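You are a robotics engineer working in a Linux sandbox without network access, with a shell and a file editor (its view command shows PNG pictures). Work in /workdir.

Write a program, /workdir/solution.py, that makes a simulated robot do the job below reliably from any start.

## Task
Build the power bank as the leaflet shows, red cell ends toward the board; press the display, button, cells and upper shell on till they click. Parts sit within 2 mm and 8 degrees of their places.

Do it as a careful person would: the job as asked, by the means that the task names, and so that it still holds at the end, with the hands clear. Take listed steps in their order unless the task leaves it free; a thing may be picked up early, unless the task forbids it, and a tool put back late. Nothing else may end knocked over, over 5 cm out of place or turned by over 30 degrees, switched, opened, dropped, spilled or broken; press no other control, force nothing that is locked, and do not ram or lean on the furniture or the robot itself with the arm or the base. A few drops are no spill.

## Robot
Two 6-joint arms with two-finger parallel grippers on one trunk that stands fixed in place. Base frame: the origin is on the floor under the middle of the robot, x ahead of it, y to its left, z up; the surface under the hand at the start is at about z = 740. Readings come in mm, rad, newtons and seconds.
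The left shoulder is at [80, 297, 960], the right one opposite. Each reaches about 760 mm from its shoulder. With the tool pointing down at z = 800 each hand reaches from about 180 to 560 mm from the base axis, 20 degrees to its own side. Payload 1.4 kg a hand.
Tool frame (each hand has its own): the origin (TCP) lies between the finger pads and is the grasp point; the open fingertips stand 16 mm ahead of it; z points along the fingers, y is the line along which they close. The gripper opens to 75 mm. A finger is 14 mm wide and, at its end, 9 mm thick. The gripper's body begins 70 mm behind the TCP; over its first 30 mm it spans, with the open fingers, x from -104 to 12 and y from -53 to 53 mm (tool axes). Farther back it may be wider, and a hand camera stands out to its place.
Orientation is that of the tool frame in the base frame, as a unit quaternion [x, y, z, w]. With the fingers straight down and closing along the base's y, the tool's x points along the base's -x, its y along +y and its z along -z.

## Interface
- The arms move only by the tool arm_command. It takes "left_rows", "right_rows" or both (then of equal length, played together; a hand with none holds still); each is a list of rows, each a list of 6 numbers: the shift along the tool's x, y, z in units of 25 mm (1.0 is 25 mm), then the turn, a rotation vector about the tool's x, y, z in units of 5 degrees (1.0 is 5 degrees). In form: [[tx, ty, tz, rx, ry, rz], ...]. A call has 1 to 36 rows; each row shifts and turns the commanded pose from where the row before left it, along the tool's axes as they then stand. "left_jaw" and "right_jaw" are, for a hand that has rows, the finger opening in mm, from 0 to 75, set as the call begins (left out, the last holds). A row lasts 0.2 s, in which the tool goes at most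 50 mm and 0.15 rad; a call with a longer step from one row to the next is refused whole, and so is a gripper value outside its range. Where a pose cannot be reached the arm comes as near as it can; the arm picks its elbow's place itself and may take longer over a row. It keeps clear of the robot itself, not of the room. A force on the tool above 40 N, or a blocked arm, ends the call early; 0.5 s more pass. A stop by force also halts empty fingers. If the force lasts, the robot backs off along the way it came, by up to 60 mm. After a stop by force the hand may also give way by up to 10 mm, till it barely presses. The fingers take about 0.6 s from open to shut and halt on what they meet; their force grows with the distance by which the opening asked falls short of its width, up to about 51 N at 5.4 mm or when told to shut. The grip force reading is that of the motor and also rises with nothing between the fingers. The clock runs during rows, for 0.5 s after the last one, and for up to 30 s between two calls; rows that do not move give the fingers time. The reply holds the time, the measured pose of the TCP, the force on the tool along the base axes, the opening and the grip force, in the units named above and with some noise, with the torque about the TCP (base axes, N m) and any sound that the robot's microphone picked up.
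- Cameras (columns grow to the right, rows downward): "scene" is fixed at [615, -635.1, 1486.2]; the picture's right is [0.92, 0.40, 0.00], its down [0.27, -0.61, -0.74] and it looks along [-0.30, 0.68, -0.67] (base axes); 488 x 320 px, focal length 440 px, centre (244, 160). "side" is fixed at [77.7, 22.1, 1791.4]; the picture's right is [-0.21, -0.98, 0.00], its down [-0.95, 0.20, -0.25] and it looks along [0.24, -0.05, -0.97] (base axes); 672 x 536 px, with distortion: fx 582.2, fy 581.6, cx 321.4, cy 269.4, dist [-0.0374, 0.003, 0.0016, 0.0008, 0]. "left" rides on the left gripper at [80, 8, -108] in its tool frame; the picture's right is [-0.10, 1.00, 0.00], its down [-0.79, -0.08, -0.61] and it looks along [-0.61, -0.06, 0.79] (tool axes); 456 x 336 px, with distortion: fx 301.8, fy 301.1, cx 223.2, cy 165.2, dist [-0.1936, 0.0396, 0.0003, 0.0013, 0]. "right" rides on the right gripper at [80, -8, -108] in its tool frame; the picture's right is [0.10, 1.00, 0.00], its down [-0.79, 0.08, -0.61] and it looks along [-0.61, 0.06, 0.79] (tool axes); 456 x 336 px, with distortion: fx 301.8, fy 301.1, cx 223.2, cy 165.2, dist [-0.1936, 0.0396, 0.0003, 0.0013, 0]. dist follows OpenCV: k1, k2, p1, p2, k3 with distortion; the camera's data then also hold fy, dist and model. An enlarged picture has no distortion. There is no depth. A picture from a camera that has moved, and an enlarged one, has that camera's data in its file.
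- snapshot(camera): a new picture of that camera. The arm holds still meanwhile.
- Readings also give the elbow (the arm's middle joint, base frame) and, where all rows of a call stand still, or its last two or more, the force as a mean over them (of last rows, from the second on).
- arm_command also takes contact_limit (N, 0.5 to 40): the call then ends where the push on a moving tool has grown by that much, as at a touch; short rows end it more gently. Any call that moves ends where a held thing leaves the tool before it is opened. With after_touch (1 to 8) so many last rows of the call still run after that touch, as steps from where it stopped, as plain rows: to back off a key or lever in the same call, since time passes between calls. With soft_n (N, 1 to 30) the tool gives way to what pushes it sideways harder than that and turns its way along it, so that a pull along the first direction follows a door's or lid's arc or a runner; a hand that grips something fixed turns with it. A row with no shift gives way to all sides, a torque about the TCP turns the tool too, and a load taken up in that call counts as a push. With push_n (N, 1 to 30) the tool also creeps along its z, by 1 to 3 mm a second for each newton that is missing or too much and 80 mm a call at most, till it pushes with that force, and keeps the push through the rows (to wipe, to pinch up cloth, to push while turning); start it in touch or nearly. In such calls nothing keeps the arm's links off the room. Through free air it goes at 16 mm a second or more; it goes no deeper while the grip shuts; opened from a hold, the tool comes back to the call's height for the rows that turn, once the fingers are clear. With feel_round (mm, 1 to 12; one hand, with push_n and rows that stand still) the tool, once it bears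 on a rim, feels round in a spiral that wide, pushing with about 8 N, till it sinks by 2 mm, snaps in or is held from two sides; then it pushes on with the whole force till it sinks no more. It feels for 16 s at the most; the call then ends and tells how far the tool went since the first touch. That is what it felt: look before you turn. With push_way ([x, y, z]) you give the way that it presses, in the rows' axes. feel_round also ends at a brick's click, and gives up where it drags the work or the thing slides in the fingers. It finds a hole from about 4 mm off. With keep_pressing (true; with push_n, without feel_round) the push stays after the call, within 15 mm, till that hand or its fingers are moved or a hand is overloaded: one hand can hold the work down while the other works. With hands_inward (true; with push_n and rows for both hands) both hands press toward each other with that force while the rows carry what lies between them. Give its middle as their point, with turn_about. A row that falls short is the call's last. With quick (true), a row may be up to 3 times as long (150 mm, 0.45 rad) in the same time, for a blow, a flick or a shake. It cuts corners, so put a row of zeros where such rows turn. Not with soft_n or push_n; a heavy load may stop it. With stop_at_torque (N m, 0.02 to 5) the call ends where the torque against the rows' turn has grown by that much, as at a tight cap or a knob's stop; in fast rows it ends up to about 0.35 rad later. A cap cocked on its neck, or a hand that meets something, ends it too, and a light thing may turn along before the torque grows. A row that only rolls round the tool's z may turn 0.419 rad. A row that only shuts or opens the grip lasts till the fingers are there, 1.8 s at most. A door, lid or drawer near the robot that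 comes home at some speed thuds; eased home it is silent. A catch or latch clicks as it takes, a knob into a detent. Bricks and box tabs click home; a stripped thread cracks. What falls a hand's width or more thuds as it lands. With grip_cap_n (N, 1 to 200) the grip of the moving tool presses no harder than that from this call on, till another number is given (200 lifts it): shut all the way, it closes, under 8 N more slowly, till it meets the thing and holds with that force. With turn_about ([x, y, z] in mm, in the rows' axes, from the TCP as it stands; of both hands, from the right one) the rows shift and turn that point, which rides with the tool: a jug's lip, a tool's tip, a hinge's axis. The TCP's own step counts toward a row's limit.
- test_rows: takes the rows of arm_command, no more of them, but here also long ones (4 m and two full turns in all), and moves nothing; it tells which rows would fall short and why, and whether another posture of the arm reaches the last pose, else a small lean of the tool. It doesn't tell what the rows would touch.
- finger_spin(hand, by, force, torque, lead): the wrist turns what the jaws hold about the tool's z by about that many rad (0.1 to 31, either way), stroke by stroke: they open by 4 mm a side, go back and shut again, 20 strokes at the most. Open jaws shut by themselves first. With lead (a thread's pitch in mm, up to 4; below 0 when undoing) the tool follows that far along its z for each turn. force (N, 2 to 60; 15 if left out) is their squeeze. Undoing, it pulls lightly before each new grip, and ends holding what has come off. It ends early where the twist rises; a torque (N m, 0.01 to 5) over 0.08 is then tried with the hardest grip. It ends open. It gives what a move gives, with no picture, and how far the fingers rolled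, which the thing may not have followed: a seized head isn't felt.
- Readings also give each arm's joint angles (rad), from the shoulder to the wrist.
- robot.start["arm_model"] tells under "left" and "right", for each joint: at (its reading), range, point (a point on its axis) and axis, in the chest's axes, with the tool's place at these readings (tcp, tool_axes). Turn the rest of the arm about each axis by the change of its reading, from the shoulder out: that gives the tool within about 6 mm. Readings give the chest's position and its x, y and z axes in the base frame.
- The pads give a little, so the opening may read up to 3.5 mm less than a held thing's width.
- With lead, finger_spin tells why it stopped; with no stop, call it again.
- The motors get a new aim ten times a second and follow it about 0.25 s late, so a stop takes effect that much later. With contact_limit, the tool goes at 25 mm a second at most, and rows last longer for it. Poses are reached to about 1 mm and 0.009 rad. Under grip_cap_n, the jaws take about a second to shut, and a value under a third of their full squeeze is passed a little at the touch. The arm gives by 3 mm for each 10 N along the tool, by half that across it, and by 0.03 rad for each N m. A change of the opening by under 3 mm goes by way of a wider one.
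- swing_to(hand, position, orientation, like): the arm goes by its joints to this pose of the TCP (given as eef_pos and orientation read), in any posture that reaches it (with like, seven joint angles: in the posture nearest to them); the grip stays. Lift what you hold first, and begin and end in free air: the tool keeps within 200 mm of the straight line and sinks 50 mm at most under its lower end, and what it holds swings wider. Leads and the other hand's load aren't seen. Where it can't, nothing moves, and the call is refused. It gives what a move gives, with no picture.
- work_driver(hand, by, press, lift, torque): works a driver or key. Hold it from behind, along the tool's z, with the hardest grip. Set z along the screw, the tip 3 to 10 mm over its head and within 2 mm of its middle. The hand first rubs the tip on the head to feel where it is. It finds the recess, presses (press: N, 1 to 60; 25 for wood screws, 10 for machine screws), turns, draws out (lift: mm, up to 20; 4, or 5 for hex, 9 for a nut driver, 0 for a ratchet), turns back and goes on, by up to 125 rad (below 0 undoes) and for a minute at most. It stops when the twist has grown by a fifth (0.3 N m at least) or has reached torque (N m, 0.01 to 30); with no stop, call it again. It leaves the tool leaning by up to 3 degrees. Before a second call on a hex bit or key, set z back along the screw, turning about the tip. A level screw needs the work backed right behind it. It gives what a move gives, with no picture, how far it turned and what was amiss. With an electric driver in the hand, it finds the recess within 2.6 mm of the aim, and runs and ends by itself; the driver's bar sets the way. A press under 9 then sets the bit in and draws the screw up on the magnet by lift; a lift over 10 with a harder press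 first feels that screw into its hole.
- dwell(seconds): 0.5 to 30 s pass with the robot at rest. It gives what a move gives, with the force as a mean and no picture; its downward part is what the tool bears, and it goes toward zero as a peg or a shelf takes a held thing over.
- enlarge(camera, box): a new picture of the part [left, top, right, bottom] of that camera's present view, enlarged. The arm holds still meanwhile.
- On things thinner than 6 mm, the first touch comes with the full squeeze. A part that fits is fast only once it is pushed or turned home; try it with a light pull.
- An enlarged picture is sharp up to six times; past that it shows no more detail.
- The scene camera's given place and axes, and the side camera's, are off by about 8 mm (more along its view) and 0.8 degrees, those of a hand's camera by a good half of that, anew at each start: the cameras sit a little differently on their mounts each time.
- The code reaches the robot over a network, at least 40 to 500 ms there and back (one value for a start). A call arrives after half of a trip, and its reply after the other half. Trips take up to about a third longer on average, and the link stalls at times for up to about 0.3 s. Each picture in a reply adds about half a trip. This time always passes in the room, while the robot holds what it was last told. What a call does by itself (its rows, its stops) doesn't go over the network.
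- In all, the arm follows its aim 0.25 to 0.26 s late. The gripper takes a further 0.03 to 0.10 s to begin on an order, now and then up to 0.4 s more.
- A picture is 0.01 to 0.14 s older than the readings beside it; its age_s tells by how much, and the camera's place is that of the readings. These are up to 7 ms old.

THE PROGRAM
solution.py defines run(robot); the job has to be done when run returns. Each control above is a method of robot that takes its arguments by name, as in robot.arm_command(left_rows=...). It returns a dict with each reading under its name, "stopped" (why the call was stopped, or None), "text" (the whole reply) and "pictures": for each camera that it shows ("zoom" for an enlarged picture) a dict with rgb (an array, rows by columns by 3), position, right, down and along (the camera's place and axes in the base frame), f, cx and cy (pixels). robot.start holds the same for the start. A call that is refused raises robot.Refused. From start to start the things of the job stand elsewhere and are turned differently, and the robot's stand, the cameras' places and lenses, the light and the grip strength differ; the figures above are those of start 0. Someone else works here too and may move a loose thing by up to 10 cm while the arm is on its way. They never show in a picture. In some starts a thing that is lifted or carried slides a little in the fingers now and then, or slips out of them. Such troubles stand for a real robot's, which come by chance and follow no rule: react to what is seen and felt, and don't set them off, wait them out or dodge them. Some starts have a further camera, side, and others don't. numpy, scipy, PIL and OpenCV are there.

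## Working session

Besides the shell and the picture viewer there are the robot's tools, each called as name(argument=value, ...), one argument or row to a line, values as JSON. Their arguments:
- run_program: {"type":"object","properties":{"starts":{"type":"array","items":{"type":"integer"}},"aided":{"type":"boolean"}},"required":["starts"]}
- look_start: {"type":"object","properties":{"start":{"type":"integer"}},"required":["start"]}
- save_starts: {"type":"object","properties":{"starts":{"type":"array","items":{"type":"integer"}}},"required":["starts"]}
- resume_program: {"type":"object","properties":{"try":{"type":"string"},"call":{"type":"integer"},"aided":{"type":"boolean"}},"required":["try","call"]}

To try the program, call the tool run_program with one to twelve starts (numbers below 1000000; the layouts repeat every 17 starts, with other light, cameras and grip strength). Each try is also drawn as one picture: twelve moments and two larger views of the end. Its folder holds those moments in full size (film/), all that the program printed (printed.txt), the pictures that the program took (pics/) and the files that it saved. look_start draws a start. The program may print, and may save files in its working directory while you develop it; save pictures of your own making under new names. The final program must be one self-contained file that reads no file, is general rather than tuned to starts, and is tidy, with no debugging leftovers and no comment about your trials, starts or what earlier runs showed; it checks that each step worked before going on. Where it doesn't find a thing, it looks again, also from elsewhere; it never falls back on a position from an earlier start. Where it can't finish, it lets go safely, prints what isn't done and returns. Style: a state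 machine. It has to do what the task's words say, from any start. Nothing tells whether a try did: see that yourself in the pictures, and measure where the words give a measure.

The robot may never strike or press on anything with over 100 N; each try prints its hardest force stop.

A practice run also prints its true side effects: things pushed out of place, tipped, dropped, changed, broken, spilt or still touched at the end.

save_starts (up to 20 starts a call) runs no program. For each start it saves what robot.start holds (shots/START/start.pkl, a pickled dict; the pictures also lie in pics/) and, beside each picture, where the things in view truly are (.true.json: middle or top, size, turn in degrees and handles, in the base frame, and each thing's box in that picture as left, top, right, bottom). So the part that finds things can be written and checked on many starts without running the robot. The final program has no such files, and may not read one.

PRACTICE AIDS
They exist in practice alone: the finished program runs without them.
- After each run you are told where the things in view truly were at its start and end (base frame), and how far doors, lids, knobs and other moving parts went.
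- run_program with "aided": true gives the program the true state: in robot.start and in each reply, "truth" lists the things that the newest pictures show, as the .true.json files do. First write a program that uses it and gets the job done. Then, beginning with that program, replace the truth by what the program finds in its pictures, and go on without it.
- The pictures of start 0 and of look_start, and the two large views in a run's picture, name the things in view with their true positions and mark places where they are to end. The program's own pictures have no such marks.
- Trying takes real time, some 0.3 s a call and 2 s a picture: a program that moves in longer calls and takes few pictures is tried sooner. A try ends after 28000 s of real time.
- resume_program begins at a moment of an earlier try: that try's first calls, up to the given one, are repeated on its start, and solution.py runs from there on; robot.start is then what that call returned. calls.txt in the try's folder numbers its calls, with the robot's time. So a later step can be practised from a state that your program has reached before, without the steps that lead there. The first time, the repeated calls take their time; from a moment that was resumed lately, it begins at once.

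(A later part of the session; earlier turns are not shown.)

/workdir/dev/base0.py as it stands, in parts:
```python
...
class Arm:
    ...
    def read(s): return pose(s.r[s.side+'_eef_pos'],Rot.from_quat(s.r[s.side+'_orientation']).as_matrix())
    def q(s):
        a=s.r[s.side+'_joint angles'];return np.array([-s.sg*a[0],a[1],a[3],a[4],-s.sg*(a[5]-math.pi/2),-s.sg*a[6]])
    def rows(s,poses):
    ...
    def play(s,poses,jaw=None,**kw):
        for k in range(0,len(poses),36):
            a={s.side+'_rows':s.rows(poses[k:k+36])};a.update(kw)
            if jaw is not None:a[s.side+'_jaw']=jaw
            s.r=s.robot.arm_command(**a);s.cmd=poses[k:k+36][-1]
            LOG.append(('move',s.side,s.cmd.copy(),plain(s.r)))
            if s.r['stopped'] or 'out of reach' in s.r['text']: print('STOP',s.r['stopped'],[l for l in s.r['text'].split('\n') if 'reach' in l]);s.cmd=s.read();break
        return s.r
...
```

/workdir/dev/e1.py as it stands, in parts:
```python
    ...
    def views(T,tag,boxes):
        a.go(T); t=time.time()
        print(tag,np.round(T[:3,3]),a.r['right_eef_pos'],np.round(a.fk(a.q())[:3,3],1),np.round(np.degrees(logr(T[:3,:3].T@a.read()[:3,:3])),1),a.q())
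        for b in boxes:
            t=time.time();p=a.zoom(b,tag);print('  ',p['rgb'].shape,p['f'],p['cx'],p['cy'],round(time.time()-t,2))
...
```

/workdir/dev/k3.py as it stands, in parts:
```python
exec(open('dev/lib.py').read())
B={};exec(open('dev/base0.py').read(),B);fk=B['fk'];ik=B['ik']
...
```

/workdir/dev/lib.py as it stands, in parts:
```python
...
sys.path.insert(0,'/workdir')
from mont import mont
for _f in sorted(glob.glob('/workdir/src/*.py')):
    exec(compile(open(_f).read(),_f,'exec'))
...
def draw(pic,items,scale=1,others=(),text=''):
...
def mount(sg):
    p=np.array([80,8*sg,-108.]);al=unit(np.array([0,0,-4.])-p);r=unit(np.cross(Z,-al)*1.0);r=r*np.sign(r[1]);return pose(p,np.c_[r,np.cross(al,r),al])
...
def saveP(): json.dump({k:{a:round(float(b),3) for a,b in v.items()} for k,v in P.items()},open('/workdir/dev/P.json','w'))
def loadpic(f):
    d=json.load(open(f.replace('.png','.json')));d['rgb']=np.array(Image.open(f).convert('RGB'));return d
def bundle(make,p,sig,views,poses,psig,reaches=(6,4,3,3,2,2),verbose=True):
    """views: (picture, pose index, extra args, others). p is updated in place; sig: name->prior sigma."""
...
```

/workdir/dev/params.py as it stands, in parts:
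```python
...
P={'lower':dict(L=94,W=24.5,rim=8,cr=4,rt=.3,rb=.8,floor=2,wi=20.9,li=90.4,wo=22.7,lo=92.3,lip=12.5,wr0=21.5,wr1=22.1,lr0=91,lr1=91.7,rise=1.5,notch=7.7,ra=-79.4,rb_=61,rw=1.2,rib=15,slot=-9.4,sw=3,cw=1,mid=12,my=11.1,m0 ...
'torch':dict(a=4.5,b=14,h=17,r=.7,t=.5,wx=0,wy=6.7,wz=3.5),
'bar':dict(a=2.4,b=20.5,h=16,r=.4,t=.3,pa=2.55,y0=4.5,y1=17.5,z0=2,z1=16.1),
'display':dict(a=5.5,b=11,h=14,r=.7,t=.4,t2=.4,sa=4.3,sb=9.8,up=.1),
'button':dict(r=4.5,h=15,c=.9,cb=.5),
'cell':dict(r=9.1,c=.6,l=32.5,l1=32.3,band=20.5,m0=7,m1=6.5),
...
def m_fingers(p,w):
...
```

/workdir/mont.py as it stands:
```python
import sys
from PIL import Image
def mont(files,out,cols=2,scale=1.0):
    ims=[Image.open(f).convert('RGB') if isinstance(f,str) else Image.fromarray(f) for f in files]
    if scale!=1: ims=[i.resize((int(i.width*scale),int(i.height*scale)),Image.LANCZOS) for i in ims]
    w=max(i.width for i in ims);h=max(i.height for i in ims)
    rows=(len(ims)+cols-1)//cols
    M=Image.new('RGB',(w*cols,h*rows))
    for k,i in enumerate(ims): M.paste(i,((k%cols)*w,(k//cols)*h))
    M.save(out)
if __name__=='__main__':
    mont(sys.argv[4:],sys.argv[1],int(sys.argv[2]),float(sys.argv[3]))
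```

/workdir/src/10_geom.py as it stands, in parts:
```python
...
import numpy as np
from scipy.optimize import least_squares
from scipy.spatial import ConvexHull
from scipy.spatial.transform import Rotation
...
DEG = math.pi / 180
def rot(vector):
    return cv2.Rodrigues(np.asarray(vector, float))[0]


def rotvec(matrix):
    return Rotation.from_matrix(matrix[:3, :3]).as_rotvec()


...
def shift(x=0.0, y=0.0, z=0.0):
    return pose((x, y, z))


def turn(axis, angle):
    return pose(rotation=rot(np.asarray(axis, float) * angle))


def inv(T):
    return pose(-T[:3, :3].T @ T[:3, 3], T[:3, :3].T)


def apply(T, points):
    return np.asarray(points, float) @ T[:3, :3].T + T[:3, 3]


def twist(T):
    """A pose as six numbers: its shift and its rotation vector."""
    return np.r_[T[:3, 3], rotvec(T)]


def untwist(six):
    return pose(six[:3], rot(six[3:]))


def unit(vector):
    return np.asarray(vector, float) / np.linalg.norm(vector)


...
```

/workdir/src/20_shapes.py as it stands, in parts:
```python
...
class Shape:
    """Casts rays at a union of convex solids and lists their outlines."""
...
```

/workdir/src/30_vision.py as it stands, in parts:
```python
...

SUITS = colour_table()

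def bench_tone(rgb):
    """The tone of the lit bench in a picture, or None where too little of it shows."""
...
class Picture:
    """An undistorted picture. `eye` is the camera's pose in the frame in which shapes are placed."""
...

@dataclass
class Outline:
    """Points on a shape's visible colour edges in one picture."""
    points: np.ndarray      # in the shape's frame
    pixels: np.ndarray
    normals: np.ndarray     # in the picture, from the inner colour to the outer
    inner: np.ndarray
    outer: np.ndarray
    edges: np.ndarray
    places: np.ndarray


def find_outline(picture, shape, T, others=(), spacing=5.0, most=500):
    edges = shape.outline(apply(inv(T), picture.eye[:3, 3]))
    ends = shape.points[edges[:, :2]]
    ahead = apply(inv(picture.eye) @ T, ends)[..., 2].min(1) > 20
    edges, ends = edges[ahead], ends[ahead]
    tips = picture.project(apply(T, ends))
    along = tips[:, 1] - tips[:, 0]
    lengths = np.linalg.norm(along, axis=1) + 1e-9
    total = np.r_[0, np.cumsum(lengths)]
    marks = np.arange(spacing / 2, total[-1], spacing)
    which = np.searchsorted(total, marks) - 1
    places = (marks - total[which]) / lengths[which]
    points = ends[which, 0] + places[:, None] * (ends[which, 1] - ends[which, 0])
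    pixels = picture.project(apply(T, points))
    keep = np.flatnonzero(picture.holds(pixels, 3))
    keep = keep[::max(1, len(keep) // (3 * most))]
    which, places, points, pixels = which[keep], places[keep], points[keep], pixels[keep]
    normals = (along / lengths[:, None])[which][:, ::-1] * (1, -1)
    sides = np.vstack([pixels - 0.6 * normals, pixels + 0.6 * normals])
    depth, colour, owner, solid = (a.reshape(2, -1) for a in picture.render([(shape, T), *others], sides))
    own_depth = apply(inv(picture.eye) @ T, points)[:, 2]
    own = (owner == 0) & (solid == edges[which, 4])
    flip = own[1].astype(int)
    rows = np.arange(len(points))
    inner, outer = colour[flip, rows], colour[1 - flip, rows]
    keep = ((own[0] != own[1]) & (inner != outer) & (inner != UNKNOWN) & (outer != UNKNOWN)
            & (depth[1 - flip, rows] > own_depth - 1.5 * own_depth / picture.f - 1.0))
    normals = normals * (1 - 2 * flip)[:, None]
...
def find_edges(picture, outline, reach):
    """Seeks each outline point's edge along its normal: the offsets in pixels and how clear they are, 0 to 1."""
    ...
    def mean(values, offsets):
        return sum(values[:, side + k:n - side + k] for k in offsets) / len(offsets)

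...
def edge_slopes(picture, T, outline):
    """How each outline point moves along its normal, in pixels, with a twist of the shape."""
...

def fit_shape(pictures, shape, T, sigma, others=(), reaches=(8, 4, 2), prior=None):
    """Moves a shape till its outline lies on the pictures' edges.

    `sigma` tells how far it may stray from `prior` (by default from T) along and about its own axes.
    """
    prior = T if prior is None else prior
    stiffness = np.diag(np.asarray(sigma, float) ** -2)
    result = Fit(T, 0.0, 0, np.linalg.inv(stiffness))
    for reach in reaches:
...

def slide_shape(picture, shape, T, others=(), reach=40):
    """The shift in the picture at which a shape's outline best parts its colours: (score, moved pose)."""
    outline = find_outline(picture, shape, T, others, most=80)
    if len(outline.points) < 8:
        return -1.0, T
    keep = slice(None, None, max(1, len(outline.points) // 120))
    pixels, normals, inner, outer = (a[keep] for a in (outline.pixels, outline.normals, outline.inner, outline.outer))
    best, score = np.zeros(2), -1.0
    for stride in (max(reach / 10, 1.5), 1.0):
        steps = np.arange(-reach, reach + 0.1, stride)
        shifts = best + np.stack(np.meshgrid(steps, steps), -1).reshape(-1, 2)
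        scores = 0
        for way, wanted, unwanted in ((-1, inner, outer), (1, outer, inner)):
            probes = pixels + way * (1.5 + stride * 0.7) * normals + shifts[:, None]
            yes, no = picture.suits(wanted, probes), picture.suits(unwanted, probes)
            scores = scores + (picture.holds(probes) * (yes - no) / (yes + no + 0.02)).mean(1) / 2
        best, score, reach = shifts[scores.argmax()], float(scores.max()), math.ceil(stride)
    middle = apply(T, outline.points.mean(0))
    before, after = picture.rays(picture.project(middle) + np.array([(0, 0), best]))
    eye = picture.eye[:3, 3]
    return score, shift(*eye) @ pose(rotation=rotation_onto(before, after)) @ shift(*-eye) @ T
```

```bash
cd /workdir
python3 - <<'E'
import re
s=open('src/30_vision.py').read()
a=s.index('@dataclass\nclass Fit:');b=s.index('def slide_shape')
s=s[:a]+'''@dataclass
class Fit:
    """A shape's pose, with the cost of a twist t away from it: t @ information @ t / 2 - pull @ t."""
    T: np.ndarray
    support: float = 0.0    # the share of the expected outline that was found
    count: int = 0          # outline points found
    information: np.ndarray = None
    pull: np.ndarray = None


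def fit_shape(picture, shape, T, prior, spread, others=(), reaches=(8, 4, 2)):
    """Moves a shape from T till its outline lies on the picture's edges, as far as `spread` about `prior` allows."""
    stiffness = np.linalg.inv(spread + 1e-10 * np.eye(6))
    for reach in reaches:
        outline = find_outline(picture, shape, T, others)
        if len(outline.points) < 6:
            return Fit(T)
        offsets, clarity = find_edges(picture, outline, reach)
        slopes, scale = edge_slopes(picture, T, outline)
        noise = np.hypot(0.45, 0.06 * scale)
        weight = np.clip(clarity / 0.4, 0, 1) ** 2 / (3 * noise) ** 2
        stray, step = twist(inv(prior) @ T), np.zeros(6)
        for width in np.geomspace(max(reach, 2), max(reach / 3, 1), 5):
            robust = weight / (1 + ((offsets - slopes @ step) / (width * noise / 0.6)) ** 2) ** 2
            information = slopes.T @ (slopes * robust[:, None])
            step = np.linalg.solve(information + stiffness, slopes.T @ (robust * offsets) - stiffness @ stray)
        T = T @ untwist(step)
    left = offsets - slopes @ step
    good = (np.abs(left) < 2.2 * noise) & (clarity > 0.15)
    middle = outline.points.mean(0)
    sight = middle - apply(inv(T), picture.eye[:3, 3])
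    lever = np.vstack([np.cross(middle, np.eye(3)).T, np.eye(3)])
    flaw = 0.004 ** 2 * lever @ lever.T
    flaw[:3, :3] += 0.08 ** 2 * np.eye(3) + 0.005 ** 2 * np.outer(sight, sight)
    damping = np.linalg.inv(np.eye(6) + information @ flaw)
    return Fit(T, float(good.mean()), int(good.sum()), damping @ information, damping @ slopes.T @ (robust * left))


'''+s[b:]
open('src/30_vision.py','w').write(s)
s=open('src/10_geom.py').read()
s=s.replace('from scipy.optimize import least_squares\n','from scipy.linalg import block_diag\n')
open('src/10_geom.py','w').write(s)
s=open('dev/lib.py').read()
s=s.replace("from mont import mont","from mont import mont\nfrom scipy.optimize import least_squares")
open('dev/lib.py','w').write(s)
E
cat > src/40_belief.py <<'E'
# ---------------------------------------------------------------------------
# What is known, and how well: one Kalman filter for the arms' faults and the things' poses
# ---------------------------------------------------------------------------

@dataclass(eq=False)
class Node:
    """A vector or a pose, and its rows in the filter."""
    value: np.ndarray
    span: slice


def nudged(value, step):
    return value @ untwist(step) if value.ndim == 2 else value + step


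def difference(a, b):
    return twist(inv(a) @ b) if a.ndim == 2 else b - a


class Belief:
    def __init__(self):
        self.nodes, self.cov = [], np.zeros((0, 0))

    def add(self, value, sigma):
        node = Node(value, slice(len(self.cov), len(self.cov) + len(sigma)))
        self.nodes.append(node)
        self.cov = block_diag(self.cov, np.diag(np.square(sigma)))
        return node

    def loosen(self, node, sigma, keep=1.0):
        self.cov[node.span] *= keep
        self.cov[:, node.span] *= keep
        self.cov[node.span, node.span] += np.diag(np.square(sigma))

    def slopes(self, function):
        """A function of the nodes: its value, and how that changes with each row of the filter."""
        base, small = function(), 1e-5
        slopes = np.zeros((len(difference(base, base)), len(self.cov)))
        for node in self.nodes:
            value, size = node.value, node.span.stop - node.span.start
            node.value = nudged(value, small * np.sqrt(np.arange(1, size + 1)))
            if not np.array_equal(function(), base):
                for row, step in enumerate(small * np.eye(size), node.span.start):
                    node.value = nudged(value, step)
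                    slopes[:, row] = difference(base, function()) / small
            node.value = value
        return base, slopes

    def spread(self, function):
        slopes = self.slopes(function)[1]
        return slopes @ self.cov @ slopes.T

    def assign(self, node, function):
        """Gives a node the value of a function of the nodes, with all its doubts."""
        node.value, slopes = self.slopes(function)
        change = np.eye(len(self.cov))
        change[node.span] = slopes
        self.cov = change @ self.cov @ change.T

    def observe(self, error, information, pull=0.0):
        """Takes in that the vector e = error() costs e @ information @ e / 2 - pull @ e."""
        before, step = [node.value for node in self.nodes], np.zeros(len(self.cov))
        for _ in range(3):
            value, slopes = self.slopes(error)
            shared = self.cov @ slopes.T
            gain = shared @ np.linalg.inv(np.eye(len(value)) + information @ slopes @ shared)
            step = gain @ (pull - information @ (value - slopes @ step))
            for node, old in zip(self.nodes, before):
                node.value = nudged(old, step[node.span])
        self.cov -= gain @ information @ shared.T
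        self.cov = (self.cov + self.cov.T) / 2


E
cat > src/50_arm.py <<'E'
# ---------------------------------------------------------------------------
# The arms. Joints: azimuth, shoulder, elbow, wrist pitch, wrist tilt, roll
# ---------------------------------------------------------------------------

SHOULDER = np.array([60.0, 300.0, 960.0])
SHOULDER_OUT, UPPER_ARM, FOREARM, FOREARM_BEND, WRIST_LINK = 20.0, 264.0, 252.2, 0.2402, 74.0
WRIST_IN_TOOL = np.array([-44.05, 0.0, -166.3])
JOINT_LOW = np.array([-2.4, -1.45, 0.5, -1.45, -1.4, -1.95])
JOINT_HIGH = np.array([2.4, 1.95, 2.95, 1.45, 1.4, 1.95])
JOINT_DRAG = np.array([0, 0.013, 0.010, 0.010, 0, 0])
DITHER = np.array([0.02, 0, 0, 0, 0.035, 0.04])
PLAY = np.array([1.2, 1.2, 1.2, 0.005, 0.005, 0.005])
SETTLE_DROP = 25.0
OPEN = 75.0


def hand_pose(position, yaw=0.0, lean=0.0):
    """Fingers down and the camera toward the robot; a lean above zero points the fingers away from the camera."""
    return pose(position) @ turn(Z, yaw) @ turn(Y, math.pi - lean)


def tool_at(joints, sign):
    azimuth, shoulder, elbow, wrist, tilt, roll = joints.tolist()
    fore, pitch = shoulder + elbow - FOREARM_BEND, shoulder + elbow + wrist
    out = SHOULDER_OUT + UPPER_ARM * math.sin(shoulder) + FOREARM * math.sin(fore) + WRIST_LINK * math.sin(pitch)
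    up = UPPER_ARM * math.cos(shoulder) + FOREARM * math.cos(fore) + WRIST_LINK * math.cos(pitch)
    axes = rot((0, 0, azimuth)) @ rot((0, pitch, 0)) @ rot((tilt, 0, 0)) @ rot((0, 0, roll))
    centre = SHOULDER * (1, sign, 1) + (out * math.cos(azimuth), out * math.sin(azimuth), up)
    return pose(centre - axes @ WRIST_IN_TOOL, axes)


def joints_for(T, sign):
    """The joints that bring the tool to a pose, or as near as the stretched arm comes; for one pose or many."""
    x, z = T[..., :3, 0], T[..., :3, 2]
    centre = T[..., :3, 3] + T[..., :3, :3] @ WRIST_IN_TOOL - SHOULDER * (1, sign, 1)
    azimuth = np.arctan2(centre[..., 1], centre[..., 0])
    c, s = np.cos(azimuth), np.sin(azimuth)
    pitch = np.arctan2(z[..., 0] * c + z[..., 1] * s, z[..., 2]) % (2 * math.pi)
    tilt = np.arcsin(np.clip(z[..., 0] * s - z[..., 1] * c, -1, 1))
    out = np.hypot(centre[..., 0], centre[..., 1]) - SHOULDER_OUT - WRIST_LINK * np.sin(pitch)
    up = centre[..., 2] - WRIST_LINK * np.cos(pitch)
    bend = np.arccos(np.clip((out ** 2 + up ** 2 - UPPER_ARM ** 2 - FOREARM ** 2) / (2 * UPPER_ARM * FOREARM), -1, 1))
    shoulder = np.arctan2(out, up) - np.arctan2(FOREARM * np.sin(bend), UPPER_ARM + FOREARM * np.cos(bend))
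    elbow = bend + FOREARM_BEND
    unrolled = np.stack([np.cos(pitch) * c, np.cos(pitch) * s, -np.sin(pitch)], -1)
    roll = np.arctan2((np.cross(unrolled, x) * z).sum(-1), (unrolled * x).sum(-1))
    return np.stack([azimuth, shoulder, elbow, pitch - shoulder - elbow, tilt, roll], -1)


def camera_mount(sign):
    position = np.array([80.0, 8.0 * sign, -108.0])
    along = unit(-4 * Z - position)
    right = unit(np.cross(along, Z))
    return pose(position, np.c_[right, np.cross(along, right), along])


def between(A, B, step=30.0, angle=0.12):
    """Poses on the straight way from A to B, B included."""
    way, swing = B[:3, 3] - A[:3, 3], rotvec(inv(A) @ B)
    count = max(1, math.ceil(max(np.linalg.norm(way) / step, np.linalg.norm(swing) / angle)))
    return [pose(A[:3, 3] + way * k / count, A[:3, :3] @ rot(swing * k / count)) for k in range(1, count + 1)]


class Blocked(Exception):
    """A move was stopped on its way."""


class Arm:
    """One arm with its hand camera. Its methods take true poses; `command` is what the robot has been told."""

    def __init__(self, robot, belief, side):
        self.robot, self.belief, self.side = robot, belief, side
        self.sign = 1 if side == "left" else -1
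        self.lens = robot.start["pictures"][side]
        self.offsets = belief.add(np.zeros(6), [0.025, 0.025, 0.025, 0.04, 0.04, 0.045])
        self.sag = belief.add(np.zeros(4), [0.02, 0.02, 0.02, 0.03])
        self.play = belief.add(np.eye(4), PLAY)
        self.mount = belief.add(camera_mount(self.sign), [3.5, 3.5, 5, 0.005, 0.005, 0.005])
        self.balance, self.trim, self.sounds = None, None, ""
        self.joints = None
        self.take(robot.start)
        self.command = tool_at(self.joints, self.sign)

    def take(self, reply):
        """Takes in a reply's readings. The farther the arm has gone, the less holds of what was known of its play."""
        a = reply[self.side + "_joint angles"]
        joints = np.array([-self.sign * a[0], a[1], a[3], a[4], self.sign * (math.pi / 2 - a[5]), -self.sign * a[6]])
        if self.joints is not None:
            keep = math.exp(-np.linalg.norm((joints - self.joints) * (4, 4, 3, 2, 2, 1)))
            self.play.value = untwist(keep * twist(self.play.value))
            self.belief.loosen(self.play, PLAY * math.sqrt(1.08 - keep ** 2), keep)
        self.joints, self.width, self.reply = joints, reply[self.side + "_width"], reply

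    def bend(self, joints):
        """By how much the true joints differ from their readings."""
        _, shoulder, elbow, wrist, tilt, _ = joints.tolist()
        hand = 0.5 * math.sin(shoulder + elbow + wrist)
        fore = hand + 0.85 * math.sin(shoulder + elbow - FOREARM_BEND) - 0.7
        levers = np.array([fore + 0.9 * math.sin(shoulder) - 0.5, fore, hand, 0.3 * math.sin(tilt)])
        return self.offsets.value + np.r_[0, self.sag.value * levers, 0]

    def pose(self):
        return tool_at(self.joints + self.bend(self.joints), self.sign) @ self.play.value

    def eye(self):
        return self.pose() @ self.mount.value

    def drag(self, T):
        """By how much friction holds each joint back while the tool sinks."""
        return JOINT_DRAG * np.tanh((joints_for(shift(z=-1) @ T, self.sign) - joints_for(T, self.sign)) / 4e-4)

    def aim(self, T, sinking=0, extra=0.0):
        """The command that brings the tool to a true pose while it sinks (1), rises (-1) or travels (0)."""
        joints = joints_for(T, self.sign)
        trim = -self.bend(joints) if self.trim is None else self.trim
        return tool_at(joints + trim + sinking * self.drag(T) + extra, self.sign)

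    def retrim(self, gain=1.0):
        """After sinking, learns how far the command has to lie from where the tool is to be."""
        here = self.pose()
        trim = joints_for(self.command, self.sign) - joints_for(here, self.sign) - self.drag(here)
        self.trim = trim if self.trim is None else self.trim + gain * (trim - self.trim)

    def send(self, commands, **options):
        steps, self.sounds = [], ""
        for T in commands:
            steps += between(steps[-1] if steps else self.command, T, 40, 0.145)
        for first in range(0, len(steps), 36):
            rows = []
            for T in steps[first:first + 36]:
                rows.append((twist(inv(self.command) @ T) / np.repeat([25, 5 * DEG], 3)).tolist())
                self.command = T
            self.take(self.robot.arm_command(**{self.side + "_rows": rows}, **options))
            self.sounds += self.reply["text"]
            if self.reply["stopped"] or "short" in self.reply["text"]:
                self.command = tool_at(self.joints, self.sign)
                raise Blocked(f"the {self.side} arm was stopped: {self.reply['stopped'] or 'out of reach'}")

    def swing(self, T):
        """Goes to a pose in free air by the joints; the command is then known exactly again."""
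        self.command = self.aim(T)
        self.take(self.robot.swing_to(hand=self.side, position=self.command[:3, 3].tolist(),
                                      orientation=Rotation.from_matrix(self.command[:3, :3]).as_quat().tolist()))

    def settle(self, T):
        """Comes down onto a pose, swaying less and less, so that friction leaves the arm alike each time."""
        rests = 1 - np.arange(25) / 24
        sways = [self.aim(shift(z=SETTLE_DROP * rest) @ T, 1, DITHER * rest * (-1) ** (k // 2))
                 for k, rest in enumerate(rests)]
        self.send(sways + sways[-1:])

    def move_down(self, depth, step=2.5):
        """Goes on straight down from a settled pose, or, for a depth below zero, straight up."""
        here, way = self.pose(), math.copysign(1, depth)
        start = joints_for(self.command, self.sign) - joints_for(self.aim(here, 1), self.sign)
        path = [self.aim(T, way, start) for T in [here] + between(here, shift(z=-depth) @ here, step)]
        self.send(path + path[-1:])

    def jaws(self, width, force=200):
        self.send([self.command], **{self.side + "_jaw": float(np.clip(width, 0, OPEN))}, grip_cap_n=force)

    def picture(self, points=None, margin=0.0):
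        """A new picture, enlarged so far that it just shows these points and so many mm about them."""
        size = np.array(np.shape(self.lens["rgb"])[1::-1], float)
        middle, share = size / 2, 1.0
        if points is not None:
            local = apply(inv(self.eye()), points)
            flat = np.clip(local[:, :2] / np.maximum(local[:, 2:], 20), -1, 1)
            square = (flat ** 2).sum(1, keepdims=True)
            k1, k2 = self.lens.get("dist", np.zeros(2))[:2]
            pixels = (self.lens["cx"], self.lens["cy"]) + self.lens["f"] * flat * (1 + k1 * square + k2 * square ** 2)
            pad = margin * self.lens["f"] / max(np.median(local[:, 2]), 20)
            low, high = np.clip(pixels.min(0) - pad, 0, size), np.clip(pixels.max(0) + pad, 0, size)
            share = np.clip(((high - low) / size).max(), 0.2, 1)
            middle = np.clip((low + high) / 2, size * share / 2, size * (1 - share / 2))
        frame = np.rint(np.r_[middle - size * share / 2, middle + size * share / 2]).astype(int)
        data = self.robot.enlarge(camera=self.side, box=frame.tolist())["pictures"]["zoom"]
        if self.balance is None:
            self.balance = bench_tone(data["rgb"])
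        return Picture(data, USUAL_BENCH_TONE if self.balance is None else self.balance, self.eye())


E
sed -i 's/^SUITS = colour_table()/SUITS = colour_table()\nUSUAL_BENCH_TONE = (5.15, -0.18, -0.16)/' src/30_vision.py
python3 - <<'E'
exec(open('dev/lib.py').read())
B={};exec(open('dev/base0.py').read(),B)
T=hand_pose((400,100,760),.5,.3);print(np.abs(T-B['down']([400,100,760],.5/DEG,-.3/DEG)).max(),joints_for(T,1)-B['ik'](T,1),np.abs(tool_at(joints_for(T,1),1)-T).max(),np.abs(camera_mount(1)-mount(1)).max())
for x in (250,350,450,500):
  T=hand_pose((x,100,760));print(joints_for(T,1),(joints_for(shift(z=-1)@T,1)-joints_for(T,1))*1000)
E
```

```text
2.220446049250313e-16 [ 0. -0.  0. -0.  0.  0.] 1.1368683772161603e-13 0.0
[-0.71  0.49  2.19  0.46 -0.   -0.71] [ 0.    3.11  0.64 -3.75  0.    0.  ]
[-0.54  0.72  1.78  0.65 -0.   -0.54] [ 0.    2.39  0.6  -2.99  0.    0.  ]
[-0.43  1.02  1.19  0.93 -0.   -0.43] [ 0.    1.81  0.74 -2.55  0.    0.  ]
[-0.39  1.29  0.65  1.2  -0.   -0.39] [ 0.    1.24  1.49 -2.74  0.    0.  ]
```

```bash
cd /workdir && cat > dev/b3.py <<'E'
exec(open('dev/lib.py').read())
p=P['fingers'];views=[];poses=[]
sh=Shape(m_fingers(p,75))
for n in range(17,26):
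    L=pickle.load(open('runs/013_start%d/log.pkl'%n,'rb'))
    for side,sg in(('left',1),('right',-1)):
        E=[e for e in L if e[0]=='pic' and e[1]==side];bal=bench_tone(E[0][3]['rgb'])
        pics=[Picture(e[3],bal,mount(sg)) for e in E if e[2] in('fing','full')]
        s,T=slide_shape(pics[0],sh,np.eye(4),reach=20);S=np.diag([5,5,5,.002,.002,.002])**2
        f=fit_shape(pics[0],sh,T,np.eye(4),S,reaches=(8,5,3,2));f=fit_shape(pics[1],sh,f.T,np.eye(4),S,reaches=(8,5,3,2))
        for q in pics:views.append((q,len(poses),(75.,),()))
        poses.append(pose(f.T[:3,3]))
fs=sorted(glob.glob('runs/008_start14/pics/*_zoom.png'))[:26];W=[75,75,50,50,25,25,25,10,10,10,0,0,0]
for h,sg in enumerate((1,-1)):
    ds=[loadpic(f) for f in fs[13*h:13*h+13]];bal=bench_tone(ds[0]['rgb'])
    v=[(Picture(x,bal,mount(sg)),len(poses),(w+0.,),()) for x,w in zip(ds,W) if w]
    s,T=slide_shape(v[0][0],sh,np.eye(4),reach=20);f=fit_shape(v[0][0],sh,T,np.eye(4),S,reaches=(8,5,3,2));f=fit_shape(v[1][0],sh,f.T,np.eye(4),S,reaches=(8,5,3,2))
    views+=v;poses.append(pose(f.T[:3,3]))
sig={k:(2 if k in('f1','b1','zk','zq','b0') else .5) for k in p if k!='f0'}
poses=bundle(m_fingers,p,sig,views,poses,[5,5,5,.005,.005,.005],reaches=(8,6,4,3,3,2,2))
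R=np.array([twist(T)*[1,1,1,1e3,1e3,1e3] for T in poses]);print(R.mean(0),R.std(0));saveP()
mont([draw(v[0],[(Shape(m_fingers(p,*v[2])),poses[v[1]])]) for v in [views[i] for i in(0,1,4,10,22,40,59,62)]],'tmp/a.png',4,1)
E
rm -f tmp/*; python3 dev/b3.py
```

```text
support 0.83 rms 0.24 f1=7.52(0.39) b0=-4.46(0.20) b1=-64.32(0.54) zp=15.81(0.13) tp=0.92(0.27) n0=1.64(0.11) n1=2.62(0.07) zn=15.15(0.28) t0=3.19(0.05) zk=-11.57(1.64) tk=7.74(0.27) zq=2.25(0.42) rq=0.83(0.11)
[-0.62  0.64 -1.48 -0.39  0.33  0.61] [4.5  2.96 4.85 2.47 2.4  2.16]
```

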